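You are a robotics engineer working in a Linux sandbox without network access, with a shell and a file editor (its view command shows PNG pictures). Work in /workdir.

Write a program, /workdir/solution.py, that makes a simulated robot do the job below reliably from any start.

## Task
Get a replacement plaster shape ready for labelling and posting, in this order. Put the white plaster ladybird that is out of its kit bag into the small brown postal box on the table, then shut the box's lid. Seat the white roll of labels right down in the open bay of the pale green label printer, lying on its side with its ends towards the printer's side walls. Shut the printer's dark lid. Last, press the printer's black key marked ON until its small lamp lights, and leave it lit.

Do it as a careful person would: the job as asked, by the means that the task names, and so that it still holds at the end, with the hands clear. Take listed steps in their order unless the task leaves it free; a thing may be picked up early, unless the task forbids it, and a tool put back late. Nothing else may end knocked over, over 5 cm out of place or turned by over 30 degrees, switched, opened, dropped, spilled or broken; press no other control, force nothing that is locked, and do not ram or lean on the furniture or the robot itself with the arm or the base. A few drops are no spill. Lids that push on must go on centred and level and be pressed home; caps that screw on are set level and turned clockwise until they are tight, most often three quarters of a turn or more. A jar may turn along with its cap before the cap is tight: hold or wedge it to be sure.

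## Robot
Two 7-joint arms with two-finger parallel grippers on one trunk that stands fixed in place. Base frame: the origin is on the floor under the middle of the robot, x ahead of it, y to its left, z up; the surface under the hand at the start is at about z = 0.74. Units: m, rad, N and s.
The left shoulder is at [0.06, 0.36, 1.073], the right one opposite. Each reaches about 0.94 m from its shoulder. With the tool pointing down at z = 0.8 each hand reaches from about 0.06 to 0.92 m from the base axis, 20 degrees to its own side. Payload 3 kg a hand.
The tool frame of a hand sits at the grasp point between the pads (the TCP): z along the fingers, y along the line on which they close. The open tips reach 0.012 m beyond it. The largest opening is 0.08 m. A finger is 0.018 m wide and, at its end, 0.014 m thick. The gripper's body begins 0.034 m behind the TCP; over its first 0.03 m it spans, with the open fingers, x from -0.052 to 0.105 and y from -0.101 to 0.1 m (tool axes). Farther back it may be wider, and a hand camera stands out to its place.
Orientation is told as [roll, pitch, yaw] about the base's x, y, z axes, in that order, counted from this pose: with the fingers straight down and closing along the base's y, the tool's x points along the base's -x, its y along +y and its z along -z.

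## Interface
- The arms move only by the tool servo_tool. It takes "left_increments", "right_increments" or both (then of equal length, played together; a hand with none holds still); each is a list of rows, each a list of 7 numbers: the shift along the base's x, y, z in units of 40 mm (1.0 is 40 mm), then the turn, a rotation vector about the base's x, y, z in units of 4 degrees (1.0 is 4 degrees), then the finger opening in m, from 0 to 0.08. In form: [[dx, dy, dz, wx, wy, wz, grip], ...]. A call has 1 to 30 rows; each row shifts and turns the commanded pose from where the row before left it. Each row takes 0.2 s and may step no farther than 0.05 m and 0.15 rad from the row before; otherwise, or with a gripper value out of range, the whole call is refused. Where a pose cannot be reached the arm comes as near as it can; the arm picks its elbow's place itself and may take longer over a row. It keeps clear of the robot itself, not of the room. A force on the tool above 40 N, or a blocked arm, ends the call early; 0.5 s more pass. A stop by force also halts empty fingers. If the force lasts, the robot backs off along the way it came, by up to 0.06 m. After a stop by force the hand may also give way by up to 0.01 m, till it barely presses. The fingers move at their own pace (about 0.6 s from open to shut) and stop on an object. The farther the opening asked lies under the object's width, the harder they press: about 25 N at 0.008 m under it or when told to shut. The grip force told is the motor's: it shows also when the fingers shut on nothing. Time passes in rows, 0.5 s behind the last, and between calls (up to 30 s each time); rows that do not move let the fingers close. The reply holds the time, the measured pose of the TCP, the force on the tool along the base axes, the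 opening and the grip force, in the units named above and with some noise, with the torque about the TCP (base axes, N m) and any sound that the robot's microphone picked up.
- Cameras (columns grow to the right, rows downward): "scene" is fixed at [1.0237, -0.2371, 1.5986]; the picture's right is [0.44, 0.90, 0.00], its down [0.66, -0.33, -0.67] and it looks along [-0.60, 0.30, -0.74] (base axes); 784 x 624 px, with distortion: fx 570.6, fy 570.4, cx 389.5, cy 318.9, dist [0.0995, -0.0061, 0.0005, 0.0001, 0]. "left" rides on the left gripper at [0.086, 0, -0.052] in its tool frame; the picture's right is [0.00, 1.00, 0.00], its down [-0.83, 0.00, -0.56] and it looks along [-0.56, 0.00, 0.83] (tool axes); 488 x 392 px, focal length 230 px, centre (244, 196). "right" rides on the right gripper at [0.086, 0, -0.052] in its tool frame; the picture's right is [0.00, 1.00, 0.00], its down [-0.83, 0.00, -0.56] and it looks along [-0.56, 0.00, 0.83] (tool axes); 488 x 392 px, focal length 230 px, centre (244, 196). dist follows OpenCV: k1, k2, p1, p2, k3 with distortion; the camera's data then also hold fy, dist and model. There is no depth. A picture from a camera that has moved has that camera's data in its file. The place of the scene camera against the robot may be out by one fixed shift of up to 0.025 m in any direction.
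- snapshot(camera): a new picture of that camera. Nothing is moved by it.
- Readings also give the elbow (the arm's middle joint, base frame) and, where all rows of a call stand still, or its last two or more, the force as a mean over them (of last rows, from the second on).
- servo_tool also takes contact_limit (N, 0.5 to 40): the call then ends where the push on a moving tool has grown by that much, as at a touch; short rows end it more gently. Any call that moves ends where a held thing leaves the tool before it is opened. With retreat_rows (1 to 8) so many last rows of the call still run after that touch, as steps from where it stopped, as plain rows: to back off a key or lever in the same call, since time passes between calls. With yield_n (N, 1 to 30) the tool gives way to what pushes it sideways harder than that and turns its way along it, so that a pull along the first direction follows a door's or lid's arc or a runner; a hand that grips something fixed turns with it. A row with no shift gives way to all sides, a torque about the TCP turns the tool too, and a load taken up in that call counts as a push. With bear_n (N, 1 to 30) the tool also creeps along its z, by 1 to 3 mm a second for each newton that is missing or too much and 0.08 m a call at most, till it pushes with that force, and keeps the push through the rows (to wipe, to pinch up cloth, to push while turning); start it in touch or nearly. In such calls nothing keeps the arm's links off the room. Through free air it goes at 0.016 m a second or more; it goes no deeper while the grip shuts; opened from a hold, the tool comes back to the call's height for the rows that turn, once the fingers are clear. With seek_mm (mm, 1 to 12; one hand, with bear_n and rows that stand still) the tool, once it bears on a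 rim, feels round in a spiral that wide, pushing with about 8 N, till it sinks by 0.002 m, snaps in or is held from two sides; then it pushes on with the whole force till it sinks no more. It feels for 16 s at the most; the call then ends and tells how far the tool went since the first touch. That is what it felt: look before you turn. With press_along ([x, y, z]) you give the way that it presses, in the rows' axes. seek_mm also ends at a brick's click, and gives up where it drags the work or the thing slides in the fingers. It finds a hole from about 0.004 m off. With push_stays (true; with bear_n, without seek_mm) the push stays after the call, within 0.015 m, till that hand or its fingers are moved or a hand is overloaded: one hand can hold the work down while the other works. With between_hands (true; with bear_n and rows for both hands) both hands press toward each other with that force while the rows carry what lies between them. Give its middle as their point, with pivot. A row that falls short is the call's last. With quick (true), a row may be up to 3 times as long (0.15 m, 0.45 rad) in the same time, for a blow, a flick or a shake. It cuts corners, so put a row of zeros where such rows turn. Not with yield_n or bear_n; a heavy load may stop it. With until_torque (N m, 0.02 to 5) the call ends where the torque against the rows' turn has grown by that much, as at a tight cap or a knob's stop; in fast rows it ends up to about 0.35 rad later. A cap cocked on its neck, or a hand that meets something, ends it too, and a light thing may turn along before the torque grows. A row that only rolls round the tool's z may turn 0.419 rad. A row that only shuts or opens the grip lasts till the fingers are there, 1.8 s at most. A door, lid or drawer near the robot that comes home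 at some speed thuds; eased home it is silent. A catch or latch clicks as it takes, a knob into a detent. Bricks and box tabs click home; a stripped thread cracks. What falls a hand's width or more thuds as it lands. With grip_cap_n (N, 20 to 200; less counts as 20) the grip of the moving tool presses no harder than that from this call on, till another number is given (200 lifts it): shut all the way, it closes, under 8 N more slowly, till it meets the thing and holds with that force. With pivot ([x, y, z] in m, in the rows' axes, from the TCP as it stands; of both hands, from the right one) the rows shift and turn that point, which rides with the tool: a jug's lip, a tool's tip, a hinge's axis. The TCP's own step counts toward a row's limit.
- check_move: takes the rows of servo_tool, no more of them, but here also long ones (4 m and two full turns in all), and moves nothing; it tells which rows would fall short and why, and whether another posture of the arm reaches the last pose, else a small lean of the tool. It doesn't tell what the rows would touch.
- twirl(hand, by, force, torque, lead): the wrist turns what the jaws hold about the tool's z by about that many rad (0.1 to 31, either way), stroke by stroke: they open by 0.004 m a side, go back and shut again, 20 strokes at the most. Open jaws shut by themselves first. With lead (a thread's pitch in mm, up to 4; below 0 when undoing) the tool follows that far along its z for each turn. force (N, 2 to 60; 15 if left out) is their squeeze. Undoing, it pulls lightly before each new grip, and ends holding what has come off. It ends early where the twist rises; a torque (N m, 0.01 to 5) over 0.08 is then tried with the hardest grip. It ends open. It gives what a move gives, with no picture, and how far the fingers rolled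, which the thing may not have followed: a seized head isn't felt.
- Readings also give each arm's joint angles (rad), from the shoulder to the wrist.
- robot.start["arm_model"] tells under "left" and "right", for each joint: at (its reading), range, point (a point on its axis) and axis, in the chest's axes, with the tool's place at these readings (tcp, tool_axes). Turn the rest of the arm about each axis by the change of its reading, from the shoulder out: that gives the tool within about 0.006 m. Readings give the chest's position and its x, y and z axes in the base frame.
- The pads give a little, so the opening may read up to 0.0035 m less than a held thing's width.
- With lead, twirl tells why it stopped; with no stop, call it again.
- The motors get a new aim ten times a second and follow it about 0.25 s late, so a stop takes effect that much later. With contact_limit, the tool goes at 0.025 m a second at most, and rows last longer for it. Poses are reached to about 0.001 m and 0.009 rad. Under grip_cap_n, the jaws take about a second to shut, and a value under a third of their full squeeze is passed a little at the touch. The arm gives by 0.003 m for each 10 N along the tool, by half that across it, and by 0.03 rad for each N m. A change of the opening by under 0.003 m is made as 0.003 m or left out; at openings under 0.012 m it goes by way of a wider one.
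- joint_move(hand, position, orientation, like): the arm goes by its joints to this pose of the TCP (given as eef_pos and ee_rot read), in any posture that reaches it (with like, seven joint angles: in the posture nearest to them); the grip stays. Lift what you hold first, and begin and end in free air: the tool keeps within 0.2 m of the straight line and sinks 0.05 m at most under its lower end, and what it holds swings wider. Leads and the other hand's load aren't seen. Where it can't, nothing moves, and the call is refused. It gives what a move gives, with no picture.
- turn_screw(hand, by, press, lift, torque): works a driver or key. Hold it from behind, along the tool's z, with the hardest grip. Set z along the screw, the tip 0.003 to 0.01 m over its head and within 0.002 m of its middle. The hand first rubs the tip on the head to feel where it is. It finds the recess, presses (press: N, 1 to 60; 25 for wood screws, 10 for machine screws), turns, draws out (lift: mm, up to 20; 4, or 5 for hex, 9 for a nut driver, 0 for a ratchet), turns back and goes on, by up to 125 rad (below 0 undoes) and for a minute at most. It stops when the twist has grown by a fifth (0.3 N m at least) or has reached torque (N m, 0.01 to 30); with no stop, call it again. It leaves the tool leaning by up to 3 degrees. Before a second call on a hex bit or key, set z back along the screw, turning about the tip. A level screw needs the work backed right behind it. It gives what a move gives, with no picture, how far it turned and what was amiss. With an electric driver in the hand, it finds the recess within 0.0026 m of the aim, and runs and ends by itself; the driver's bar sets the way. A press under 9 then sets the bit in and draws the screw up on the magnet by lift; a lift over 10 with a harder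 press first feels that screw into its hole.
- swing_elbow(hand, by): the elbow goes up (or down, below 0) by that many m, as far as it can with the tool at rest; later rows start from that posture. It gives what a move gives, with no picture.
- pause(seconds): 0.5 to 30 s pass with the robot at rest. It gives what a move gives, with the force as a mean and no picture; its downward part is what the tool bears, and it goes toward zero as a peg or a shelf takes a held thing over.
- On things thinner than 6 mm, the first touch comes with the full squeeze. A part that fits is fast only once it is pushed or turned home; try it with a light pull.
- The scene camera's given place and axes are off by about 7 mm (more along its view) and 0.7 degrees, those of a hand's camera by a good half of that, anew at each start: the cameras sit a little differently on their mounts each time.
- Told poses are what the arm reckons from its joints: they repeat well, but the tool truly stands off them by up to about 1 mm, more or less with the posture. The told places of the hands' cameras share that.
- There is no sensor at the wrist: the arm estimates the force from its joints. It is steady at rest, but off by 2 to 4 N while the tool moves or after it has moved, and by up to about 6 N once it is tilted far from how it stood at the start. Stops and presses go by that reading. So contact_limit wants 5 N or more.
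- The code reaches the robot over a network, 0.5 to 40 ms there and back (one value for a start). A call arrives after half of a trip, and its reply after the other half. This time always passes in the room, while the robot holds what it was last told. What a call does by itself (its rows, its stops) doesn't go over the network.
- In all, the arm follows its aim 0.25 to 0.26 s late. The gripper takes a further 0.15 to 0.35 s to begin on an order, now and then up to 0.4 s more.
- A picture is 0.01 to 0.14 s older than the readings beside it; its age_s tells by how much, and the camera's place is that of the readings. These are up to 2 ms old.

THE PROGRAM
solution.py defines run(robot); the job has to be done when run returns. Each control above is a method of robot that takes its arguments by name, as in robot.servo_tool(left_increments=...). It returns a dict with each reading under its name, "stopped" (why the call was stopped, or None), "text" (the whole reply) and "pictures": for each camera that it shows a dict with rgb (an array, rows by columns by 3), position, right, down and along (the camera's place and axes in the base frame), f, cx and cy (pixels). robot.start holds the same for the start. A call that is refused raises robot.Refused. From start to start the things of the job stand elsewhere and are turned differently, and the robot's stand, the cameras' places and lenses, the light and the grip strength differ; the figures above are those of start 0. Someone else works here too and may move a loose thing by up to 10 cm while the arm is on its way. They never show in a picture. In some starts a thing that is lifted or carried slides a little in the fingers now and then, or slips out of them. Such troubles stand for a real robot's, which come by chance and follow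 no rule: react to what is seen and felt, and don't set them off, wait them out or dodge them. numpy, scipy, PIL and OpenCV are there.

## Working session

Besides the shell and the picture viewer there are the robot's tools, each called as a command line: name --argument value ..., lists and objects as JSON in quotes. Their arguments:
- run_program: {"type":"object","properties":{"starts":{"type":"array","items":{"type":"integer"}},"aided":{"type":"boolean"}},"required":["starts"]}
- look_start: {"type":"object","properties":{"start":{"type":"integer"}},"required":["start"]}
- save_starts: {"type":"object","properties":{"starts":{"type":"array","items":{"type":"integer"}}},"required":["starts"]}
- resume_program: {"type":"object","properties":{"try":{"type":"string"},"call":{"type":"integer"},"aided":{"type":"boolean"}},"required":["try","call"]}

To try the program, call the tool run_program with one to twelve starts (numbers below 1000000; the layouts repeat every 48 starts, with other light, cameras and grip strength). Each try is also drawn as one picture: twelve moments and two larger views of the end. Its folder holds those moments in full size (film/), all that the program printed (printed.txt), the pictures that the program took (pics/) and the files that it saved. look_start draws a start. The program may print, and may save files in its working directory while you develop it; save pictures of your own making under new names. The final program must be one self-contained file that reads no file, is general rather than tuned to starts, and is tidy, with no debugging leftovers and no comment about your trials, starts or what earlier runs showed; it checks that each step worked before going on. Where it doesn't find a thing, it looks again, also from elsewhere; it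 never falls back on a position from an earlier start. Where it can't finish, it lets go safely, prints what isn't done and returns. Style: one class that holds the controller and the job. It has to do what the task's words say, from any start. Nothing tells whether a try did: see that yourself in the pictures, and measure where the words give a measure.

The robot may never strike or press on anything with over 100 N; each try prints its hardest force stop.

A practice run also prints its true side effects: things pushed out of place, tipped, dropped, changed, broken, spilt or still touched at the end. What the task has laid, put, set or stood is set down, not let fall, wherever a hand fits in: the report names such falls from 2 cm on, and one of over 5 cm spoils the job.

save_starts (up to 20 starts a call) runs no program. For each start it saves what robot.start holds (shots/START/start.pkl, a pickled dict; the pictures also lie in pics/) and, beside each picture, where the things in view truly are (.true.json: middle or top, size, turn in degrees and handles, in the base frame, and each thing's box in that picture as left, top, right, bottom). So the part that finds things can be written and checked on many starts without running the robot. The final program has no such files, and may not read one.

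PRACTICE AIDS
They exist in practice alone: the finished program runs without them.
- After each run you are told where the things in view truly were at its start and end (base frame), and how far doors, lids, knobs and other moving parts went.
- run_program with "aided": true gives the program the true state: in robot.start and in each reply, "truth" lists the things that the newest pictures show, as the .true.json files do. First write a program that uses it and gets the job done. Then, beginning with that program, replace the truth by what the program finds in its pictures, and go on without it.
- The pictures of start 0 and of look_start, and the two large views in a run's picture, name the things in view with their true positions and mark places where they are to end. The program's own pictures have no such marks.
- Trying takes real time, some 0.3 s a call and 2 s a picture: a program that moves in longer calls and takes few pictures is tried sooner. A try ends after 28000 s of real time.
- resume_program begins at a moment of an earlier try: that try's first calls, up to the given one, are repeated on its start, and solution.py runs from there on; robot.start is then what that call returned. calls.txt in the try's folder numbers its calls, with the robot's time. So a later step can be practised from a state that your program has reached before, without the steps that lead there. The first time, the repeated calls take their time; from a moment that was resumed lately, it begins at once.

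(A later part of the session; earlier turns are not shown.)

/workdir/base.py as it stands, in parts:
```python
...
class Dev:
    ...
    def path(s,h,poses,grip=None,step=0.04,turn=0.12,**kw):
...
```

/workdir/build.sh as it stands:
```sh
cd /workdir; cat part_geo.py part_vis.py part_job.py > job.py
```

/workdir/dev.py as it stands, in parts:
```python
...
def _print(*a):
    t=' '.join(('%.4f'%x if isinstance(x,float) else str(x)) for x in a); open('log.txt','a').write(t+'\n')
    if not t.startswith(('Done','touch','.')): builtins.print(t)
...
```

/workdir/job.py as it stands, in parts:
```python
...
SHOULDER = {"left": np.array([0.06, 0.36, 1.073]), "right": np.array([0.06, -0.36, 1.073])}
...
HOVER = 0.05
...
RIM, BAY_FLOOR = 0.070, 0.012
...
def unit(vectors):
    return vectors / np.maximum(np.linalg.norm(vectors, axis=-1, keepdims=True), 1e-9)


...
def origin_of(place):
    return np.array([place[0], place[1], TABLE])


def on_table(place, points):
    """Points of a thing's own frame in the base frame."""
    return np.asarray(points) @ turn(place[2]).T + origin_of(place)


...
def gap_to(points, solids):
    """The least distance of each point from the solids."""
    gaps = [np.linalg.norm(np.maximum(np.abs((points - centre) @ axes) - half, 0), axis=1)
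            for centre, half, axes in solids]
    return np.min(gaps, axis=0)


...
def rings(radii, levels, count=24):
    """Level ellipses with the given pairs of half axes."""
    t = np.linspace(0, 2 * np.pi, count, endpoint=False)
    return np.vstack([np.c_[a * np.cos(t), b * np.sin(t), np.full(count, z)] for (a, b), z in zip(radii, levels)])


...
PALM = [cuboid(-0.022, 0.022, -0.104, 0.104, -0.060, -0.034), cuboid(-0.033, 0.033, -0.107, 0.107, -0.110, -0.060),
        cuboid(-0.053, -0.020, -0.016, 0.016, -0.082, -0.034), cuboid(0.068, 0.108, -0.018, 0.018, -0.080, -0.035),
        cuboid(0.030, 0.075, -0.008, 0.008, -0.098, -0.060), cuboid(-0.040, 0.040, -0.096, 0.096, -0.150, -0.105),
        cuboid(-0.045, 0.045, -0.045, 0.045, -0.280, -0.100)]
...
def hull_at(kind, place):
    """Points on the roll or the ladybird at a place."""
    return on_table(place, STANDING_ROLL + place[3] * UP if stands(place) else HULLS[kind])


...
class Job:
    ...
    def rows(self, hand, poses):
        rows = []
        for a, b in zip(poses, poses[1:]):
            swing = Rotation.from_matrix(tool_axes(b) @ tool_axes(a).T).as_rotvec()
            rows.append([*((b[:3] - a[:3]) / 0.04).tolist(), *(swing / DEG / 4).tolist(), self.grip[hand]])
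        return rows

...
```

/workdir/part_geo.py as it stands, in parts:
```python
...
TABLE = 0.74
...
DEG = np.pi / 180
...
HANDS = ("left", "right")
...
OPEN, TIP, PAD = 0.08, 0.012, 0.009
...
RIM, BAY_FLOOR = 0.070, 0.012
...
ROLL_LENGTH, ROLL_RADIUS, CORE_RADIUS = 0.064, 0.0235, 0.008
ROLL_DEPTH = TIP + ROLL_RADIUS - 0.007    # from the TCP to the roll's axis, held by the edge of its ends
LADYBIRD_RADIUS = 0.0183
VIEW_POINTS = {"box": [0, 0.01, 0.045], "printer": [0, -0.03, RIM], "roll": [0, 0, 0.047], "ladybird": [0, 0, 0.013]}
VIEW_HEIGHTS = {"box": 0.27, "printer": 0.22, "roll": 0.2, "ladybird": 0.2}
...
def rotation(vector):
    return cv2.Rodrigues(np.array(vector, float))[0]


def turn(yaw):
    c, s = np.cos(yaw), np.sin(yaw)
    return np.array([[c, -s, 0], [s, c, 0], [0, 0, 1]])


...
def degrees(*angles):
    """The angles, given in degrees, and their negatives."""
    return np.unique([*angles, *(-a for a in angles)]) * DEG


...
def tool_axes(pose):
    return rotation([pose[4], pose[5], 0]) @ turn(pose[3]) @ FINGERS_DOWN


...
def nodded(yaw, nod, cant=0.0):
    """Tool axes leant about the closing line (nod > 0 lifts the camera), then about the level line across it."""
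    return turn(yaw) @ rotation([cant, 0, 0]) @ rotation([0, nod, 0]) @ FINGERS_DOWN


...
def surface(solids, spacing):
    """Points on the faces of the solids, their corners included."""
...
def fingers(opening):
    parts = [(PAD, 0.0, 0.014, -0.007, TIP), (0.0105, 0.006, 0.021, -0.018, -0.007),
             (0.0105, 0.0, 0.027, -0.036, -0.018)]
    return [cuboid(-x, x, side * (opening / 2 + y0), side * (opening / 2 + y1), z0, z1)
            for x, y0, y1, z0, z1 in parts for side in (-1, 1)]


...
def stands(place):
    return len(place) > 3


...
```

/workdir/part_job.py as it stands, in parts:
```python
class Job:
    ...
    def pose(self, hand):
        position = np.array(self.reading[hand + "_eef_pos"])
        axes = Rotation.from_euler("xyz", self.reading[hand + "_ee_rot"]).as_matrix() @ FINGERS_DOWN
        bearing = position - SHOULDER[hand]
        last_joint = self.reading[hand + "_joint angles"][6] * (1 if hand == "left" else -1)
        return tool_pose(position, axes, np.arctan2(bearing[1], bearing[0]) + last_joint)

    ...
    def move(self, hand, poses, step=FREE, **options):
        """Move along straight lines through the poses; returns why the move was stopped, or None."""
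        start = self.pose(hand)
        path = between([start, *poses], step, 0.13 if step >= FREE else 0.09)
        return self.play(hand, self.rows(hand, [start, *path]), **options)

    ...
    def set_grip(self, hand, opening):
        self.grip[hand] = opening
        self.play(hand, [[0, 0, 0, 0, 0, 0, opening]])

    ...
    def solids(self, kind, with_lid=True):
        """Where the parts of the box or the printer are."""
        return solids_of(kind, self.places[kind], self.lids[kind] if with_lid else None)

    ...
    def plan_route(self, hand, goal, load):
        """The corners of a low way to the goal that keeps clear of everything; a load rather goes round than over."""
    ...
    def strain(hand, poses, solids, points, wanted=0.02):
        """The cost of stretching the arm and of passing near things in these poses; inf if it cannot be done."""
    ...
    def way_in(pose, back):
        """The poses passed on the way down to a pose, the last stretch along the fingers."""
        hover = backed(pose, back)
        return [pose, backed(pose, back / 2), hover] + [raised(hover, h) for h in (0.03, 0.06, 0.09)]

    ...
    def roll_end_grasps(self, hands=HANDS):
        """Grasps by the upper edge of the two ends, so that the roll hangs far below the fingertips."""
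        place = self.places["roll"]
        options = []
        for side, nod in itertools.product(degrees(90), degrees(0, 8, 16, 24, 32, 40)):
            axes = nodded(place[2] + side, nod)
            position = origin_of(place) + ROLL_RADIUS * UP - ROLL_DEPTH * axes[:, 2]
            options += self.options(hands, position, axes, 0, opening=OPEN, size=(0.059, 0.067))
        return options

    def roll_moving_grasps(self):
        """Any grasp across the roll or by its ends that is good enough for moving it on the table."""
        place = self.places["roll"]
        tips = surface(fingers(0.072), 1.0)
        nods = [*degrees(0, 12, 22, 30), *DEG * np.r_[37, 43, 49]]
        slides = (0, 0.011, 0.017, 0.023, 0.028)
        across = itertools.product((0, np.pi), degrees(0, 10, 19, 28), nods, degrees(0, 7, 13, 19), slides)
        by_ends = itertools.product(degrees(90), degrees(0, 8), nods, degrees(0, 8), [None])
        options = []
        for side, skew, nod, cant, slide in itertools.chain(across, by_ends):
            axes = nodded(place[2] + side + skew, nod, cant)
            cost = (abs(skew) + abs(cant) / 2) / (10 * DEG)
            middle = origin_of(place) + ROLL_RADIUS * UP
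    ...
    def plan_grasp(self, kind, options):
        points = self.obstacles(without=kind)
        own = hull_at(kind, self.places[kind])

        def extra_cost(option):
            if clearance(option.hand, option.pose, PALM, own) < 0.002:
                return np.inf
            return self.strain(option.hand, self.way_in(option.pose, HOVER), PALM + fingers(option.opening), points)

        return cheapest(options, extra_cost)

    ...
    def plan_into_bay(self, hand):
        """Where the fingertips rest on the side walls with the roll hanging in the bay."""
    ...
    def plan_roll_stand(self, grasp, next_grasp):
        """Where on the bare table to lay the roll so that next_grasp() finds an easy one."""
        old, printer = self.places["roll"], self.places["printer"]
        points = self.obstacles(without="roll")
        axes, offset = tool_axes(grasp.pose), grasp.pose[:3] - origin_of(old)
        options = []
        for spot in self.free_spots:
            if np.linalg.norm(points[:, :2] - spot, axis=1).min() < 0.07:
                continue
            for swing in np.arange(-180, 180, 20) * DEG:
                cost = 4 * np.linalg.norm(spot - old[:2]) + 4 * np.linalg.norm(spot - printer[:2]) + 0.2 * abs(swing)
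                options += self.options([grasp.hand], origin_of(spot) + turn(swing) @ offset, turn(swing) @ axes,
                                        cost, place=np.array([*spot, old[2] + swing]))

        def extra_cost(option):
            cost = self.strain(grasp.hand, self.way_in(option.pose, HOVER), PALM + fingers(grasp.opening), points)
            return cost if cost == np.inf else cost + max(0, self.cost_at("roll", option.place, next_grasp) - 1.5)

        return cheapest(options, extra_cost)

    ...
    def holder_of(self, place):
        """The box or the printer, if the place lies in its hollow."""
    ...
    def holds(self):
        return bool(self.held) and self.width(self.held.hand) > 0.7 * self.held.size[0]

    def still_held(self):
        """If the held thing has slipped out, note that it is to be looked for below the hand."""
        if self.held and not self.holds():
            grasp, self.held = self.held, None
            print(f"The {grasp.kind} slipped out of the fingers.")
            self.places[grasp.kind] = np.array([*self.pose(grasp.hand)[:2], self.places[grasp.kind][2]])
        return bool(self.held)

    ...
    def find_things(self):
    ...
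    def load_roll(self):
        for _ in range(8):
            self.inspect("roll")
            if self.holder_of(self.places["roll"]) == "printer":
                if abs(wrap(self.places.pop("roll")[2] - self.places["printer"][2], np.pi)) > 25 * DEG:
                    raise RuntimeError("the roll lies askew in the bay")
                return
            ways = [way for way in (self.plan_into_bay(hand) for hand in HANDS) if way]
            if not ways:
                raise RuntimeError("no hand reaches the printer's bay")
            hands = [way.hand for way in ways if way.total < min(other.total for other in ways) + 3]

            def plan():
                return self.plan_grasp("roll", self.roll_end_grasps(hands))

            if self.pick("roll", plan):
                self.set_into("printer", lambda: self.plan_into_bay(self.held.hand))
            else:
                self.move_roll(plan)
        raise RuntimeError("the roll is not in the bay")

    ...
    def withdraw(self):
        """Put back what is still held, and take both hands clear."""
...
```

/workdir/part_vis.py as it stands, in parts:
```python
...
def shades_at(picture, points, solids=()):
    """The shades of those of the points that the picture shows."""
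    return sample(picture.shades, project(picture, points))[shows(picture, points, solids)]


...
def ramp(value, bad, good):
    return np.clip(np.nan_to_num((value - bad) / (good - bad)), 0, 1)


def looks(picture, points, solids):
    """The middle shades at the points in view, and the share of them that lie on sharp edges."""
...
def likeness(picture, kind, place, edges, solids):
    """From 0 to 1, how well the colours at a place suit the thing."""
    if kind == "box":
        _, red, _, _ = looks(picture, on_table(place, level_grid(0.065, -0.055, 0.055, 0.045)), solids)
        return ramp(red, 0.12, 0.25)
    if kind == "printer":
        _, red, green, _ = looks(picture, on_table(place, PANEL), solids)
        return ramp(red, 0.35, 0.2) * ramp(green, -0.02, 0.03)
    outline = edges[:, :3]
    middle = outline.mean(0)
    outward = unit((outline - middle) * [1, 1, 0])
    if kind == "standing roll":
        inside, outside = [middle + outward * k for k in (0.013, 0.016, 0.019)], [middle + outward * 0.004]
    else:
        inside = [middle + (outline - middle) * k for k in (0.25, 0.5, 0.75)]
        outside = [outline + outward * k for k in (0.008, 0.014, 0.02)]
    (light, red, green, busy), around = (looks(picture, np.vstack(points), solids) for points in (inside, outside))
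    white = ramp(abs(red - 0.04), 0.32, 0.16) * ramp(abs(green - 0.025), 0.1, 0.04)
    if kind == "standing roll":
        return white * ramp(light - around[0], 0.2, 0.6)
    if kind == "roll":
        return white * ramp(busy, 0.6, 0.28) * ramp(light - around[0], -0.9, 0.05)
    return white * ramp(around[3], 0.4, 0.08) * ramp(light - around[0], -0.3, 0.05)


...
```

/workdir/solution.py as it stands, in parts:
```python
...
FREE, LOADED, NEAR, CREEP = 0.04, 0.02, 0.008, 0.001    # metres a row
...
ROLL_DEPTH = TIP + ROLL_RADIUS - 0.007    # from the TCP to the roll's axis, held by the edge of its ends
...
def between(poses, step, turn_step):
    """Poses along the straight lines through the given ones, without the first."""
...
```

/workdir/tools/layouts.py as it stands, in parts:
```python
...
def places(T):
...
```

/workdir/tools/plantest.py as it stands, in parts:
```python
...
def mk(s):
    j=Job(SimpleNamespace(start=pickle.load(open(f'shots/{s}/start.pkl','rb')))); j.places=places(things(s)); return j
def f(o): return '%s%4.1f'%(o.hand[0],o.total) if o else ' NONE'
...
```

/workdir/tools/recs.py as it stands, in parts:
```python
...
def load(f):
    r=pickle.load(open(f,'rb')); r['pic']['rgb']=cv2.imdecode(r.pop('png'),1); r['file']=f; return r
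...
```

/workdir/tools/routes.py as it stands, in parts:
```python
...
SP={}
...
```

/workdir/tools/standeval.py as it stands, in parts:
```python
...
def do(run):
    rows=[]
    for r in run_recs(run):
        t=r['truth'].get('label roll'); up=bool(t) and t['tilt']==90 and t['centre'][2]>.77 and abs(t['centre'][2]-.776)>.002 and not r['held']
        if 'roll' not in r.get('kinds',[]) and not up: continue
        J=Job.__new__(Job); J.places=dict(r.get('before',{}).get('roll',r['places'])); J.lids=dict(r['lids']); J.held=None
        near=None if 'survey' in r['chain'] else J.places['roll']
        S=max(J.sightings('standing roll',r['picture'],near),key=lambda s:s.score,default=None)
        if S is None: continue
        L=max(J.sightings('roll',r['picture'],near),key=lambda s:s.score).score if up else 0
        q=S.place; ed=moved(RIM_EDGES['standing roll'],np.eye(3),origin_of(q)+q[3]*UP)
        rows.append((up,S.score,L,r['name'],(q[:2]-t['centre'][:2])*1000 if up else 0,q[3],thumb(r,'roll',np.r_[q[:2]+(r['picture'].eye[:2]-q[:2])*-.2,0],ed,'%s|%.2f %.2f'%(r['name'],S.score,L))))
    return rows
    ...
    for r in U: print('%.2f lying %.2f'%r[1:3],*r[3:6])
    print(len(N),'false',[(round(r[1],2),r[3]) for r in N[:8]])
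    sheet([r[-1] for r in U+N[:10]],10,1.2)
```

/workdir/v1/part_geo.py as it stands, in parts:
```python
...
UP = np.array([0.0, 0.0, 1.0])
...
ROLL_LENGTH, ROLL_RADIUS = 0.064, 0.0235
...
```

View /workdir/v/m.png

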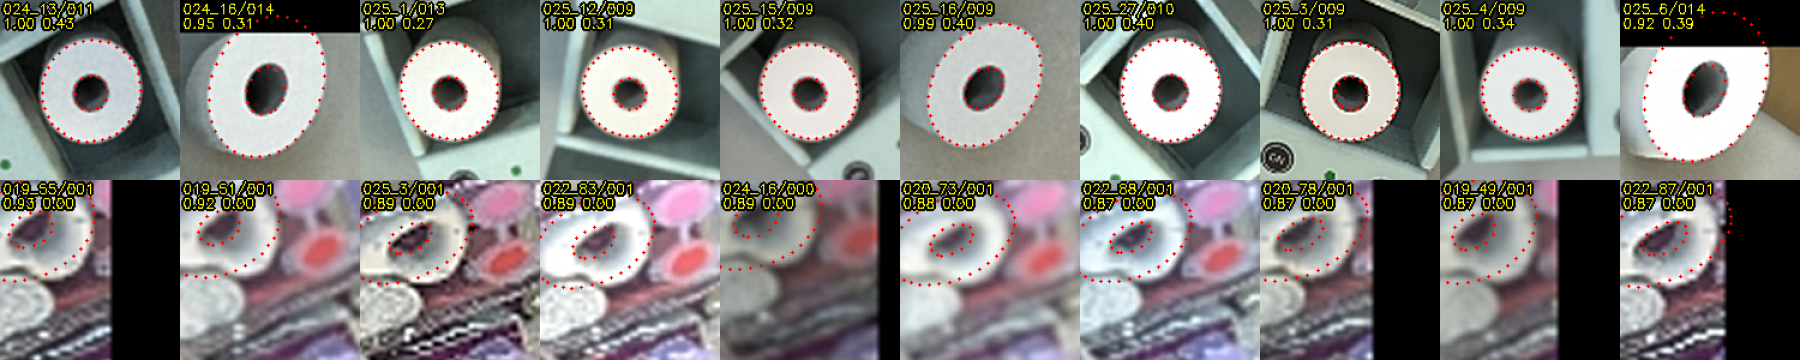

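```bash
cd /workdir; python3 - <<'E'
s=open('tools/standeval.py').read()
s=s.replace("        rows.append((up,","""        P=r['picture']; c=origin_of(q)+(q[3]+ROLL_LENGTH)*UP; ring=c+rings([(k,k) for k in (.012,.016,.02)],[0]*3); sh=shades_at(P,ring)[:,0]
        F=np.r_[looks(P,ring,())[3],np.ptp(np.percentile(sh,[10,90])) if len(sh) else 9,looks(P,c+rings([(k,k) for k in (.03,.036,.042)],[0]*3),())[3],np.linalg.norm(P.eye-c),near is None]
        rows.append((up,""").replace("q[3],thumb","F,thumb")
s=s.replace("    print(len(N),","    for r in N[:8]+[r for r in N if not r[5][4]][:8]: print('%.2f'%r[1],r[3],r[5])\n    B=np.array([r[5] for r in N if r[1]>.45]); print(len(B),B.min(0))\n    print(len(N),")
open('tools/standeval.py','w').write(s)
E
export OMP_NUM_THREADS=1 OPENBLAS_NUM_THREADS=1; time python3 tools/standeval.py 'runs/019*' 'runs/02[0245]*' | grep -v false
```

```text
1.00 lying 0.43 024_13/011 [ 1.57  -0.154] [0.    0.071 0.556 0.251 0.   ]
0.95 lying 0.31 024_16/014 [ 2.108 -0.959] [0.    0.016 0.021 0.27  0.   ]
1.00 lying 0.27 025_1/013 [ 1.36  -1.047] [0.    0.026 0.569 0.262 0.   ]
1.00 lying 0.31 025_12/009 [-0.012  0.514] [0.    0.016 0.5   0.269 0.   ]
1.00 lying 0.32 025_15/009 [-0.819  1.847] [0.    0.04  0.556 0.26  0.   ]
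0.99 lying 0.40 025_16/009 [ 1.915 -1.423] [0.    0.016 0.042 0.286 0.   ]
1.00 lying 0.40 025_27/010 [-0.105  0.441] [0.    0.003 0.486 0.259 0.   ]
1.00 lying 0.31 025_3/009 [0.409 1.32 ] [0.    0.022 0.389 0.257 0.   ]
1.00 lying 0.34 025_4/009 [0.445 0.62 ] [0.    0.007 0.611 0.258 0.   ]
0.92 lying 0.39 025_6/014 [ 1.908 -0.711] [0.    0.004 0.093 0.273 0.   ]
0.93 019_55/001 [0.75  0.326 0.642 0.61  1.   ]
0.92 019_51/001 [0.639 0.278 0.667 0.597 1.   ]
0.89 025_3/001 [0.75  0.382 0.681 0.577 1.   ]
0.89 022_83/001 [0.611 0.302 0.667 0.54  1.   ]
0.89 024_16/000 [0.639 0.26  0.804 0.658 1.   ]
0.88 020_73/001 [0.583 0.243 0.681 0.571 1.   ]
0.87 022_88/001 [0.639 0.238 0.681 0.579 1.   ]
0.87 020_78/001 [0.771 0.327 0.72  0.626 1.   ]
0.65 022_81/019 [0.333 0.183 0.458 0.383 0.   ]
0.62 022_81/006 [0.347 0.21  0.5   0.383 0.   ]
0.55 019_53/018 [0.864 1.586 0.114 0.181 0.   ]
0.54 019_53/019 [0.875 1.57  0.14  0.181 0.   ]
0.52 020_74/017 [0.375 0.238 0.444 0.407 0.   ]
0.52 022_93/008 [0.347 0.284 0.583 0.335 0.   ]
0.51 020_74/006 [0.375 0.231 0.431 0.406 0.   ]
0.50 022_94/017 [0.306 0.163 0.403 0.379 0.   ]
123 [0.125 0.036 0.056 0.181 0.   ]
real	1m3.889s
user	1m52.245s
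sys	0m0.946s
```

```bash
cd /workdir; python3 - <<'E'
def sub(f,pairs):
    s=open(f).read()
    for a,b in pairs:
        assert s.count(a)==1,(f,a,s.count(a))
        s=s.replace(a,b)
    open(f,'w').write(s)
sub('part_vis.py',[("return white * ramp(light - around[0], 0.2, 0.6)","return white * ramp(busy, 0.25, 0.05) * ramp(light - around[0], 0.2, 0.6)")])
sub('part_job.py',[
('''            options += self.options(hands, position, axes, 0, opening=OPEN, size=(0.059, 0.067))
        return options
''','''            options += self.options(hands, position, axes, 0, opening=OPEN, size=(0.059, 0.067))
        return [] if stands(place) else options

    def roll_top_grasps(self):
        """Grasps across the top of the standing roll; in the bay the fingertips stay just above the rim."""
        place = self.places["roll"]
        options = []
        for yaw, nod in itertools.product(np.arange(0, 360, 15) * DEG, degrees(0, 8, 16, 24, 32)):
            axes = nodded(yaw, nod)
            position = origin_of(place) - axes @ [-0.003 * np.sign(nod), 0, TIP]
            lowest = (surface(fingers(0), 1.0) @ axes[2]).min()
            position[2] = TABLE - lowest + (RIM + 0.0012 if self.holder_of(place) else ROLL_LENGTH - 0.016)
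            options += self.options(HANDS, position, axes, 3 * nod, opening=0.064, size=(0.042, 0.05))
        return options
'''),
('''        place = self.places["roll"]
        tips = surface(fingers(0.072), 1.0)
''','''        place = self.places["roll"]
        if stands(place):
            return self.roll_top_grasps()
        tips = surface(fingers(0.072), 1.0)
'''),
('''        axes, offset = tool_axes(grasp.pose), grasp.pose[:3] - origin_of(old)
        options = []
''','''        axes, offset, yaw = tool_axes(grasp.pose), grasp.pose[:3] - origin_of(old), old[2]
        if stands(old):
            yaw = grasp.pose[3]
            ahead, across, _ = turn(yaw).T
            lean = rotation(TOPPLE * across)
            axes, offset = lean @ axes, lean @ (offset - old[3] * UP - ROLL_RADIUS * ahead) - ROLL_LENGTH / 2 * ahead
        options = []
'''),
('''place=np.array([*spot, old[2] + swing]))''','''place=np.array([*spot, yaw + swing]))'''),
('''"""Where on the bare table to lay the roll so that next_grasp() finds an easy one."""''','''"""Where on the bare table to lay the roll so that next_grasp() finds an easy one.

        A roll that stood is set on the edge of its foot, leant so far that it settles on its side.
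        """'''),
('''            if self.holder_of(self.places["roll"]) == "printer":''','''            if self.holder_of(self.places["roll"]) == "printer" and not stands(self.places["roll"]):'''),
])
sub('part_geo.py',[("LADYBIRD_RADIUS = 0.0183\n","TOPPLE = 60 * DEG    # a lean well past the balance of the standing roll\nLADYBIRD_RADIUS = 0.0183\n")])
E
sh build.sh; export OMP_NUM_THREADS=1 OPENBLAS_NUM_THREADS=1; python3 tools/standeval.py 'runs/019*' 'runs/02[0245]*' 2>&1| grep -v false | cut -c1-60 | head -16
```

```text
1.00 lying 0.43 024_13/011 [ 1.57  -0.154] [0.    0.071 0.55
0.95 lying 0.31 024_16/014 [ 2.108 -0.959] [0.    0.016 0.02
1.00 lying 0.27 025_1/013 [ 1.36  -1.047] [0.    0.026 0.569
1.00 lying 0.31 025_12/009 [-0.012  0.514] [0.    0.016 0.5 
1.00 lying 0.32 025_15/009 [-0.819  1.847] [0.    0.04  0.55
0.99 lying 0.40 025_16/009 [ 1.915 -1.423] [0.    0.016 0.04
1.00 lying 0.40 025_27/010 [-0.105  0.441] [0.    0.003 0.48
1.00 lying 0.31 025_3/009 [0.409 1.32 ] [0.    0.022 0.389 0
1.00 lying 0.34 025_4/009 [0.445 0.62 ] [0.    0.007 0.611 0
0.92 lying 0.39 025_6/014 [ 1.908 -0.711] [0.    0.004 0.093
0.63 024_9/001 [0.125 0.036 0.514 0.446 1.   ]
0.60 019_61/001 [0.125 0.053 0.528 0.506 1.   ]
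0.59 024_0/003 [0.16  0.079 0.647 0.473 1.   ]
0.59 020_74/002 [0.208 0.275 0.097 0.497 1.   ]
0.54 019_63/001 [0.153 0.043 0.486 0.513 1.   ]
0.53 022_94/000 [0.306 0.284 0.139 0.535 1.   ]
```

```bash
cd /workdir; python3 - <<'E'
def sub(f,pairs):
    s=open(f).read()
    for a,b in pairs:
        assert s.count(a)==1,(f,a,s.count(a))
        s=s.replace(a,b)
    open(f,'w').write(s)
sub('part_job.py',[
("np.arange(0, 360, 15) * DEG, degrees(0, 8, 16, 24, 32)):\n            axes = nodded(yaw, nod)\n            position = origin_of(place) - axes","np.arange(0, 360, 15) * DEG, np.arange(-36, 13, 6) * DEG):\n            axes = nodded(yaw, nod)\n            position = origin_of(place) - axes"),
("position, axes, 3 * nod, opening","position, axes, 0, opening"),
('''        own = hull_at(kind, self.places[kind])
''','''        own, over_rim = hull_at(kind, self.places[kind]), self.holder_of(self.places[kind]) and stands(self.places[kind])
'''),
('''            return self.strain(option.hand, self.way_in(option.pose, HOVER), PALM + fingers(option.opening), points)
''','''            solids = PALM if over_rim else PALM + fingers(option.opening)
            return self.strain(option.hand, self.way_in(option.pose, HOVER), solids, points)
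'''),
('''            for swing in np.arange(-180, 180, 20) * DEG:
''','''            for swing in np.arange(-180, 180, 20) * DEG:
                if stands(old) and turn(swing) @ axes[:, 2] @ unit(origin_of(spot) - SHOULDER[grasp.hand]) > 0.7:
                    continue
'''),
])
E
sh build.sh; cat > tools/standplan.py <<'E'
import sys,pickle,time,glob; sys.path[:0]=['/workdir','/workdir/tools']
from routes import *
def do(s):
    o=['%2d'%s]; rng=np.random.default_rng(s)
    for x,y,fl in ((.02,.008,BAY_FLOOR),(-.02,-.008,BAY_FLOOR),(0,0,BAY_FLOOR),(.12,-.02,0),(-.09,0,0)):
        j=mk(s); j.free_spots=pickle.load(open(SP[s],'rb'))['spots']; del j.places['ladybird']; j.lids['box']=0
        j.places['roll']=np.array([*on_table(j.places['printer'],[x,y,0])[:2],0,fl])
        if gap_to(hull_at('roll',j.places['roll']),j.solids('box')).min()<.002: o.append('| box'); continue
        ways=[w for w in (j.plan_into_bay(h) for h in HANDS) if w]; hands=[w.hand for w in ways if w.total<min(x.total for x in ways)+3]
        plan=lambda: j.plan_grasp('roll',j.roll_end_grasps(hands)); t=time.process_time()
        g=j.plan_grasp('roll',j.roll_moving_grasps()); st=g and j.plan_roll_stand(g,plan)
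        o+=['|',f(g),'%3.0f'%(np.arcsin(tool_axes(g.pose)[2,0])/DEG) if g else '',f(st),'%2.0fs'%(time.process_time()-t)]
    return ' '.join(o)
if __name__=='__main__':
    with mp.Pool(2) as p: print('\n'.join(p.map(do,[int(a) for a in sys.argv[1:]] or sorted(SP),1)))
E
export OMP_NUM_THREADS=1 OPENBLAS_NUM_THREADS=1; time timeout 560 python3 tools/standplan.py 0 1 2 3 4 5 6 7 8 9 11 12 13 14 15 16
```

```text
 0 | l 3.3 -24 l 5.1  1s | l 2.0 -12 l 6.1  1s | l 2.6 -18 l 5.6  1s | l 0.3   0 l 7.1  1s | r 1.3   0 r 8.2  2s
 1 | l 3.3 -24 l 5.2  1s | l 1.9 -12 l 6.4  1s | l 2.5 -18 l 5.7  1s | l 0.4   0 l 7.0  1s | r 1.4   0 r 8.1  1s
 2 | r 3.6 -24 r 5.9  1s | l 3.1 -24 l 5.6  1s | l 3.6 -24 l 5.6  1s | r 0.7   0 r 8.0  1s |  NONE   NONE  0s
 3 | l 3.2 -24 l 5.3  1s | l 1.8 -12 l 6.2  1s | l 2.4 -18 l 5.7  1s | l 0.3   0 l 8.2  1s | r 1.5   0 r 8.1  1s
 4 | l 3.0 -24 l 5.2  2s | l 1.6  -6 l 7.1  1s | l 2.2 -18 l 5.8  1s | l 0.0   0 l 7.2  1s | r 1.9   0 r 8.0  1s
 5 | l 2.8 -24 l 5.4  2s | l 1.2 -12 l 6.5  1s | l 1.8 -18 l 6.0  1s | l 0.2   0 l 8.1  1s | l 1.3   6 l 7.9  1s
 6 | l 3.2 -24 l 5.1  2s | l 1.8 -12 l 6.1  1s | l 2.4 -18 l 5.6  1s | l 0.2   0 l 8.0  1s | l 1.3   6 l 8.5  2s
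 7 | r 6.1   0 r 8.3  1s | r 2.8  -6 r 7.4  1s | r 4.9 -12 r 6.9  1s | r 1.9   0 r 8.4  2s | r 1.7  -6 r 7.5  1s
 8 | l 2.8 -24 l 5.0  1s | l 1.3 -12 l 6.5  1s | l 1.9 -18 l 5.9  1s | l 0.1   0 l 7.7  2s |  NONE   NONE  0s
 9 | l 2.7 -24 l 5.4  1s | r 2.3 -12 r 6.8  1s | l 2.5 -18 l 6.0  1s | l 0.1   0 l 7.5  1s | r 1.6   6 r 9.3  2s
11 | r 3.9 -24 r 5.6  1s | r 2.5 -12 r 6.9  1s | r 2.9 -18 r 6.2  1s | l 0.4   0 l 7.3  1s | r 8.7  12 r11.0  9s
12 | l 2.7 -18 l 6.1  2s | l 1.2 -12 l 6.5  1s | l 1.8 -18 l 6.0  1s | l 0.2   0 l 8.0  1s | l 1.1   0 l 7.6  1s
13 | r 3.6 -24 r 6.0  1s | l 1.7 -12 l 6.6  1s | l 2.3 -18 l 6.0  1s | r 2.5  -6 r 7.8  1s | box
14 | l 3.0 -24 l 5.3  3s | l 1.6 -12 l 6.5  2s | l 2.2 -18 l 6.0  3s | l 0.0   0 l 7.2  1s | l 0.9   6 l 8.6  2s
15 | l 3.4 -24 l 5.2  2s | l 1.8 -12 l 6.3  1s | l 2.4 -18 l 5.7  1s | l 0.2   0 l 7.8  1s | r 3.2 -18 r 6.3  3s
16 | l 3.3 -24 l 5.2  2s | l 1.8 -12 l 6.6  2s | l 2.4 -18 l 5.9  2s | l 0.3   0 l 7.4  1s | l 1.6   6 l 8.9  3s
real	1m11.481s
user	2m11.681s
sys	0m0.123s
```

```bash
cd /workdir; python3 - <<'E'
s=open('part_job.py').read()
a="position = origin_of(place) - axes @ [-0.003 * np.sign(nod), 0, TIP]"
assert a in s
s=s.replace(a,"position = origin_of(place) - axes @ [np.clip(-0.02 * nod, -0.007, 0.007), 0, TIP]")
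open('part_job.py','w').write(s)
E
sh build.sh
cat > droptest2.py <<'E'
from dev import *
import dev
class Drop(Logged):
    """own drop at the bay's edge, then the normal load_roll"""
    todo=1
    def carry(s,goal):
        if s.todo and s.held.kind=='roll' and s.holder_of(goal)=='printer':
            s.todo-=1; hand=s.held.hand; start=s.pose(hand); P=s.places['printer']; rng=np.random.default_rng()
            way=s.plan_route(hand,goal,s.held); path=between([start,*way],.004,1)
            L=np.array([(q[:3]+ROLL_DEPTH*tool_axes(q)[:,2]-origin_of(P))@turn(P[2]) for q in path])
            k=rng.choice(np.flatnonzero((abs(L[:,0])<.08)&(abs(L[:,0])>.02)&(abs(L[:,1])<.04)))
            s.move(hand,way[:-1] if np.linalg.norm(way[-2][:2]-goal[:2])>.05 else way[:-2],LOADED)
            if not s.holds(): s.todo+=1; return s.still_held()
            s.move(hand,[path[k]],LOADED); s.set_grip(hand,.074); s.set_grip(hand,0.); dev._print('DROP',L[k]); return s.still_held()
        return super().carry(goal)
    def work(s):
        s.find_things(); s.places.pop('ladybird') if 0 else None
        try: s.load_roll(); dev._print('LOADED',s.reading['time'])
        except RuntimeError as e: dev._print('FAILED',e)
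        s.withdraw()
E
printf 'import sys; sys.path.insert(0,"/workdir")\nfrom droptest2 import *\ndef run(robot): Drop(robot).work()\n' > solution.py
```

```text
(no output)
```

run_program --starts '[1,3,4,12,15]' --aided true

```text
start 1: the program ran to its end; ended at 156 s after 68 calls; force stops 0; side effects: none; picture: runs/026_start1/film.png
truly, at the start (base frame, m): plaster ladybird middle [0.778, 0.22, 0.746], turned -106.0 degrees; postal box top [0.448, -0.073, 0.743], turned -3.0 degrees; postal box lid middle [0.454, 0.042, 0.845], turned to 130.0 degrees (shut 0.0, open 130.0); label roll middle [0.782, 0.077, 0.764], turned 44.0 degrees; label roll bay top [0.616, 0.024, 0.752], turned 76.0 degrees; printer lid middle [0.565, 0.037, 0.848], turned to 110.0 degrees (shut 0.0, open 110.0); printer power key middle [0.662, -0.019, 0.81], slid to -0.0 (shut 0.0, open 0.002); printer print key middle [0.676, 0.039, 0.81], slid to -0.0 (shut 0.0, open 0.002); label printer middle [0.656, 0.014, 0.775], turned 76.0 degrees; postal box middle [0.448, -0.073, 0.762], turned -3.0 degrees; ink pad lid middle [0.797, -0.486, 0.755], turned to -0.0 degrees (shut 0.0, open 165.0); peach paint lid middle [0.872, 0.331, 0.756], turned to -0.0 degrees (shut 0.0, open 150.0); rubber stamp middle [0.891, -0.424, 0.779], turned -135.0 degrees; plaster heart ring middle [0.83, 0.391, 0.747], turned -134.0 degrees; ink pad middle [0.799, -0.488, 0.747], turned -135.0 degrees; red and pink paint strip middle [0.809, 0.418, 0.748], turned -142.0 degrees
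truly, at the end (base frame, m): plaster ladybird middle [0.778, 0.22, 0.746], turned -106.0 degrees; postal box top [0.448, -0.073, 0.743], turned -3.0 degrees; postal box lid middle [0.454, 0.042, 0.845], turned to 130.0 degrees (shut 0.0, open 130.0); label roll middle [0.617, 0.023, 0.776], turned -105.0 degrees; label roll bay top [0.616, 0.024, 0.752], turned 76.0 degrees; printer lid middle [0.565, 0.037, 0.848], turned to 110.0 degrees (shut 0.0, open 110.0); printer power key middle [0.662, -0.019, 0.81], slid to -0.0 (shut 0.0, open 0.002)
truly, parts that move: postal box lid turns from 0 (shut) to 130 (open) degrees: 130 at the start, 130 to 130 on the way, 130 at the end; printer lid turns from 0 (shut) to 110 (open) degrees: 110 at the start, 110 to 110 on the way, 110 at the end; printer power key slides from 0 (shut) to 2 (open) mm: -0 at the start, -0 to -0 on the way, -0 at the end; printer print key slides from 0 (shut) to 2 (open) mm: -0 at the start, -0 to -0 on the way, -0 at the end; ink pad lid turns from 0 (shut) to 165 (open) degrees: -0 at the start, -0 to -0 on the way, -0 at the end; peach paint lid turns from 0 (shut) to 150 (open) degrees: -0 at the start, -0 to -0 on the way, -0 at the end; blue paint lid turns from 0 (shut) to 150 (open) degrees: -0 at the start, -0 to -0 on the way, -0 at the end; self-seal flap turns from 0 (shut) to 165 (open) degrees: 0 at the start, 0 to 0 on the way, 0 at the end
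DROP [ 0.068 -0.003  0.114]
The roll slipped out of the fingers.
  find p10 t80 roll watch/inspect/load_roll 0.99 [0.662 0.126 0.    0.   ] err 60.5 moved 67
  find p11 t82 roll watch/inspect/load_roll 1.24 [0.662 0.126 0.    0.   ] err 60.5 moved 0
  move_roll [0.662 0.126 0.    0.   ]
  find p12 t86 roll watch/recheck/pick 1.21 [0.661 0.126 0.    0.   ] err 60.5 moved 1
  find p13 t90 roll has_moved/close_on/pick 0.65 [0.661 0.127 0.    0.   ] err 60.5 moved 0
LOADED 152.5000

start 3: the program ran to its end; ended at 224 s after 97 calls; force stops 0; side effects: none; picture: runs/026_start3/film.png
truly, at the start (base frame, m): plaster ladybird middle [0.795, 0.202, 0.746], turned -102.0 degrees; postal box top [0.473, -0.163, 0.743], turned 79.0 degrees; postal box lid middle [0.36, -0.142, 0.845], turned to 130.0 degrees (shut 0.0, open 130.0); label roll middle [0.827, -0.011, 0.764], turned 175.0 degrees; label roll bay top [0.605, 0.075, 0.752], turned 106.0 degrees; printer lid middle [0.554, 0.06, 0.848], turned to 110.0 degrees (shut 0.0, open 110.0); printer power key middle [0.666, 0.061, 0.81], slid to -0.0 (shut 0.0, open 0.002); postal box middle [0.473, -0.163, 0.762], turned 79.0 degrees; printer print key middle [0.649, 0.118, 0.81], slid to -0.0 (shut 0.0, open 0.002); label printer middle [0.644, 0.086, 0.775], turned 106.0 degrees
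truly, at the end (base frame, m): plaster ladybird middle [0.795, 0.202, 0.746], turned -102.0 degrees; postal box top [0.473, -0.163, 0.743], turned 79.0 degrees; postal box lid middle [0.36, -0.142, 0.845], turned to 130.0 degrees (shut 0.0, open 130.0); label roll middle [0.599, 0.073, 0.776], turned -74.0 degrees; label roll bay top [0.604, 0.074, 0.752], turned 106.0 degrees; printer lid middle [0.554, 0.06, 0.848], turned to 110.0 degrees (shut 0.0, open 110.0); printer power key middle [0.665, 0.061, 0.81], slid to -0.0 (shut 0.0, open 0.002)
truly, parts that move: postal box lid turns from 0 (shut) to 130 (open) degrees: 130 at the start, 130 to 130 on the way, 130 at the end; printer lid turns from 0 (shut) to 110 (open) degrees: 110 at the start, 110 to 110 on the way, 110 at the end; printer power key slides from 0 (shut) to 2 (open) mm: -0 at the start, -0 to -0 on the way, -0 at the end; printer print key slides from 0 (shut) to 2 (open) mm: -0 at the start, -0 to -0 on the way, -0 at the end; pink paint lid turns from 0 (shut) to 150 (open) degrees: -0 at the start, -0 to -0 on the way, -0 at the end; self-seal flap turns from 0 (shut) to 165 (open) degrees: 0 at the start, 0 to 0 on the way, 0 at the end; kitchen scale tare button slides from 0 (shut) to 2 (open) mm: -0 at the start, -0 to -0 on the way, -0 at the end; peach paint lid turns from 0 (shut) to 150 (open) degrees: -0 at the start, -0 to -0 on the way, -0 at the end
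  find p8 t62 roll watch/recheck/pick 0.60 [ 0.936 -0.054  0.915] err 66.8 moved 123
  find p9 t63 roll watch/recheck/pick 0.99 [0.905 0.001 0.315] err 1.3 moved 67
  move_roll [0.905 0.001 0.315]
DROP [-0.04  -0.003  0.114]
The roll slipped out of the fingers.
  find p17 t145 roll watch/inspect/load_roll 1.00 [0.594 0.078 0.    0.012] err 48.8 moved 64
  find p18 t146 roll watch/inspect/load_roll 1.25 [0.594 0.078 0.    0.012] err 48.8 moved 0
  ODD roll [0.594, 0.078, 0.784] -140.0000 90
  move_roll [0.594 0.078 0.    0.012]
  find p19 t159 roll watch/recheck/pick 1.24 [0.595 0.078 0.    0.012] err 48.8 moved 1
  find p20 t164 roll has_moved/close_on/pick 1.16 [0.596 0.079 0.    0.012] err 48.8 moved 1
  find p21 t186 roll watch/inspect/load_roll 0.99 [ 0.656 -0.055  0.97 ] err 1.1 moved 13
LOADED 219.5000

start 4: the program ran to its end; ended at 166 s after 88 calls; force stops 0; side effects: none; picture: runs/026_start4/film.png
truly, at the start (base frame, m): plaster ladybird middle [0.497, 0.03, 0.746], turned -176.0 degrees; postal box top [0.4, -0.088, 0.743], turned -132.0 degrees; postal box lid middle [0.486, -0.165, 0.845], turned to 130.0 degrees (shut 0.0, open 130.0); label roll middle [0.735, 0.157, 0.764], turned 152.0 degrees; label roll bay top [0.622, -0.027, 0.752], turned 150.0 degrees; printer lid middle [0.596, -0.072, 0.848], turned to 110.0 degrees (shut 0.0, open 110.0); printer power key middle [0.675, 0.006, 0.81], slid to -0.0 (shut 0.0, open 0.002); printer print key middle [0.623, 0.036, 0.81], slid to -0.0 (shut 0.0, open 0.002); label printer middle [0.642, 0.009, 0.775], turned 150.0 degrees; postal box middle [0.4, -0.088, 0.762], turned -132.0 degrees
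truly, at the end (base frame, m): plaster ladybird middle [0.497, 0.03, 0.746], turned -176.0 degrees; postal box top [0.4, -0.088, 0.743], turned -132.0 degrees; postal box lid middle [0.486, -0.165, 0.845], turned to 130.0 degrees (shut 0.0, open 130.0); label roll middle [0.622, -0.029, 0.776], turned 151.0 degrees; label roll bay top [0.622, -0.027, 0.752], turned 150.0 degrees; printer lid middle [0.596, -0.072, 0.848], turned to 110.0 degrees (shut 0.0, open 110.0); printer power key middle [0.675, 0.006, 0.81], slid to -0.0 (shut 0.0, open 0.002)
truly, parts that move: postal box lid turns from 0 (shut) to 130 (open) degrees: 130 at the start, 130 to 130 on the way, 130 at the end; printer lid turns from 0 (shut) to 110 (open) degrees: 110 at the start, 110 to 110 on the way, 110 at the end; printer power key slides from 0 (shut) to 2 (open) mm: -0 at the start, -0 to -0 on the way, -0 at the end; printer print key slides from 0 (shut) to 2 (open) mm: -0 at the start, -0 to -0 on the way, -0 at the end; kitchen scale tare button slides from 0 (shut) to 2 (open) mm: -0 at the start, -0 to -0 on the way, -0 at the end; blue paint lid turns from 0 (shut) to 150 (open) degrees: -0 at the start, -0 to -0 on the way, -0 at the end; peach paint lid turns from 0 (shut) to 150 (open) degrees: -0 at the start, -0 to -0 on the way, -0 at the end; self-seal flap turns from 0 (shut) to 165 (open) degrees: 0 at the start, 0 to 0 on the way, 0 at the end
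DROP [ 0.04  -0.003  0.114]
The roll slipped out of the fingers.
  find p10 t77 roll watch/inspect/load_roll 1.00 [ 0.626 -0.02   0.     0.012] err 40.6 moved 59
  find p11 t78 roll watch/inspect/load_roll 1.25 [ 0.626 -0.02   0.     0.012] err 40.6 moved 0
  ODD roll [0.625, -0.021, 0.784] 10.0000 90
  move_roll [ 0.626 -0.02   0.     0.012]
  find p12 t81 roll watch/recheck/pick 1.23 [ 0.626 -0.02   0.     0.012] err 40.6 moved 0
  find p13 t85 roll has_moved/close_on/pick 0.94 [ 0.626 -0.02   0.     0.012] err 40.6 moved 0
  find p16 t109 roll watch/recheck/pick 0.98 [0.552 0.091 2.653] err 10.0 moved 64
  find p17 t111 roll watch/recheck/pick 0.95 [0.547 0.056 2.901] err 1.9 moved 37
  move_roll [0.547 0.056 2.902]
LOADED 162.2000

start 12: the program ran to its end; ended at 136 s after 68 calls; force stops 0; side effects: none; picture: runs/026_start12/film.png
truly, at the start (base frame, m): plaster ladybird middle [0.691, 0.332, 0.746], turned -11.0 degrees; postal box top [0.433, -0.023, 0.743], turned -8.0 degrees; postal box lid middle [0.449, 0.091, 0.845], turned to 130.0 degrees (shut 0.0, open 130.0); label roll middle [0.538, 0.197, 0.764], turned -178.0 degrees; label roll bay top [0.661, 0.004, 0.752], turned -135.0 degrees; printer lid middle [0.698, -0.034, 0.848], turned to 110.0 degrees (shut 0.0, open 110.0); printer power key middle [0.643, 0.064, 0.81], slid to -0.0 (shut 0.0, open 0.002); printer print key middle [0.601, 0.021, 0.81], slid to -0.0 (shut 0.0, open 0.002); postal box middle [0.433, -0.023, 0.762], turned -8.0 degrees; label printer middle [0.632, 0.033, 0.775], turned -135.0 degrees; pink paint lid middle [0.759, 0.443, 0.756], turned to -0.0 degrees (shut 0.0, open 150.0)
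truly, at the end (base frame, m): plaster ladybird middle [0.691, 0.332, 0.746], turned -11.0 degrees; postal box top [0.433, -0.023, 0.743], turned -8.0 degrees; postal box lid middle [0.449, 0.091, 0.845], turned to 130.0 degrees (shut 0.0, open 130.0); label roll middle [0.657, 0.008, 0.776], turned 45.0 degrees; label roll bay top [0.661, 0.004, 0.752], turned -135.0 degrees; printer lid middle [0.698, -0.034, 0.848], turned to 110.0 degrees (shut 0.0, open 110.0); printer power key middle [0.643, 0.064, 0.81], slid to -0.0 (shut 0.0, open 0.002)
truly, parts that move: postal box lid turns from 0 (shut) to 130 (open) degrees: 130 at the start, 130 to 130 on the way, 130 at the end; printer lid turns from 0 (shut) to 110 (open) degrees: 110 at the start, 110 to 110 on the way, 110 at the end; printer power key slides from 0 (shut) to 2 (open) mm: -0 at the start, -0 to -0 on the way, -0 at the end; printer print key slides from 0 (shut) to 2 (open) mm: -0 at the start, -0 to -0 on the way, -0 at the end; pink paint lid turns from 0 (shut) to 150 (open) degrees: -0 at the start, -0 to -0 on the way, -0 at the end; kitchen scale tare button slides from 0 (shut) to 2 (open) mm: -0 at the start, -0 to -0 on the way, -0 at the end; self-seal flap turns from 0 (shut) to 165 (open) degrees: 0 at the start, 0 to 0 on the way, 0 at the end; blue paint lid turns from 0 (shut) to 150 (open) degrees: -0 at the start, -0 to -0 on the way, -0 at the end
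DROP [-0.072 -0.003  0.114]
The roll slipped out of the fingers.
  find p10 t72 roll watch/inspect/load_roll 0.99 [0.746 0.121 0.    0.   ] err 40.1 moved 83
  find p11 t73 roll watch/inspect/load_roll 1.24 [0.746 0.122 0.    0.   ] err 40.1 moved 0
  move_roll [0.746 0.122 0.    0.   ]
  find p12 t76 roll watch/recheck/pick 1.23 [0.747 0.122 0.    0.   ] err 40.1 moved 0
  find p13 t80 roll has_moved/close_on/pick 0.94 [0.746 0.122 0.    0.   ] err 40.1 moved 0
LOADED 131.5000

start 15: the program ran to its end; ended at 162 s after 67 calls; force stops 0; side effects: none; picture: runs/026_start15/film.png
truly, at the start (base frame, m): plaster ladybird middle [0.585, 0.241, 0.746], turned -141.0 degrees; postal box top [0.397, -0.1, 0.743], turned -129.0 degrees; postal box lid middle [0.486, -0.173, 0.845], turned to 130.0 degrees (shut 0.0, open 130.0); label roll middle [0.74, 0.086, 0.764], turned 83.0 degrees; label roll bay top [0.487, 0.073, 0.752], turned 97.0 degrees; printer lid middle [0.435, 0.067, 0.848], turned to 110.0 degrees (shut 0.0, open 110.0); printer power key middle [0.545, 0.05, 0.81], slid to -0.0 (shut 0.0, open 0.002); printer print key middle [0.538, 0.11, 0.81], slid to -0.0 (shut 0.0, open 0.002); postal box middle [0.397, -0.1, 0.762], turned -129.0 degrees; label printer middle [0.528, 0.078, 0.775], turned 97.0 degrees; ink pad lid middle [0.762, -0.45, 0.755], turned to -0.0 degrees (shut 0.0, open 165.0)
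truly, at the end (base frame, m): plaster ladybird middle [0.585, 0.241, 0.746], turned -141.0 degrees; postal box top [0.397, -0.1, 0.743], turned -129.0 degrees; postal box lid middle [0.486, -0.173, 0.845], turned to 130.0 degrees (shut 0.0, open 130.0); label roll middle [0.486, 0.072, 0.776], turned -82.0 degrees; label roll bay top [0.487, 0.073, 0.752], turned 97.0 degrees; printer lid middle [0.435, 0.067, 0.848], turned to 110.0 degrees (shut 0.0, open 110.0); printer power key middle [0.545, 0.05, 0.81], slid to -0.0 (shut 0.0, open 0.002)
truly, parts that move: postal box lid turns from 0 (shut) to 130 (open) degrees: 130 at the start, 130 to 130 on the way, 130 at the end; printer lid turns from 0 (shut) to 110 (open) degrees: 110 at the start, 110 to 110 on the way, 110 at the end; printer power key slides from 0 (shut) to 2 (open) mm: -0 at the start, -0 to -0 on the way, -0 at the end; printer print key slides from 0 (shut) to 2 (open) mm: -0 at the start, -0 to -0 on the way, -0 at the end; ink pad lid turns from 0 (shut) to 165 (open) degrees: -0 at the start, -0 to -0 on the way, -0 at the end; kitchen scale tare button slides from 0 (shut) to 2 (open) mm: -0 at the start, -0 to -0 on the way, -0 at the end; self-seal flap turns from 0 (shut) to 165 (open) degrees: 0 at the start, 0 to 0 on the way, 0 at the end
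DROP [ 0.027 -0.003  0.114]
The roll slipped out of the fingers.
  find p10 t80 roll watch/inspect/load_roll 0.99 [0.49  0.056 0.    0.012] err 48.4 moved 84
  find p11 t81 roll watch/inspect/load_roll 1.24 [0.49  0.056 0.    0.012] err 48.4 moved 0
  ODD roll [0.491, 0.054, 0.784] -39.0000 90
  move_roll [0.49  0.056 0.    0.012]
  find p12 t88 roll watch/recheck/pick 1.19 [0.492 0.055 0.    0.012] err 48.4 moved 2
  find p13 t92 roll has_moved/close_on/pick 1.23 [0.492 0.055 0.    0.012] err 48.4 moved 1
  STOP t108 ['travel', 'carry'] stopped in row 23 (left hand): the held thing left the tool; the commanded pose is now the measured one [ 0.631 -0.04   1.001  0.558 -0.537  0.41 ] 0.0000
  travel short t108 ['carry', 'lay_down'] left [ 0.662  0.023  0.81   0.954 -0.593  0.419] [-0.031 -0.063  0.191 -0.397  0.056 -0.009] [0.136, 0.651, 0.422, 1.436, 0.44, 1.246, 0.878]
The roll slipped out of the fingers.
  find p14 t112 roll watch/inspect/load_roll 0.99 [ 0.633 -0.084  0.305] err 1.0 moved 46
LOADED 159.1000
```

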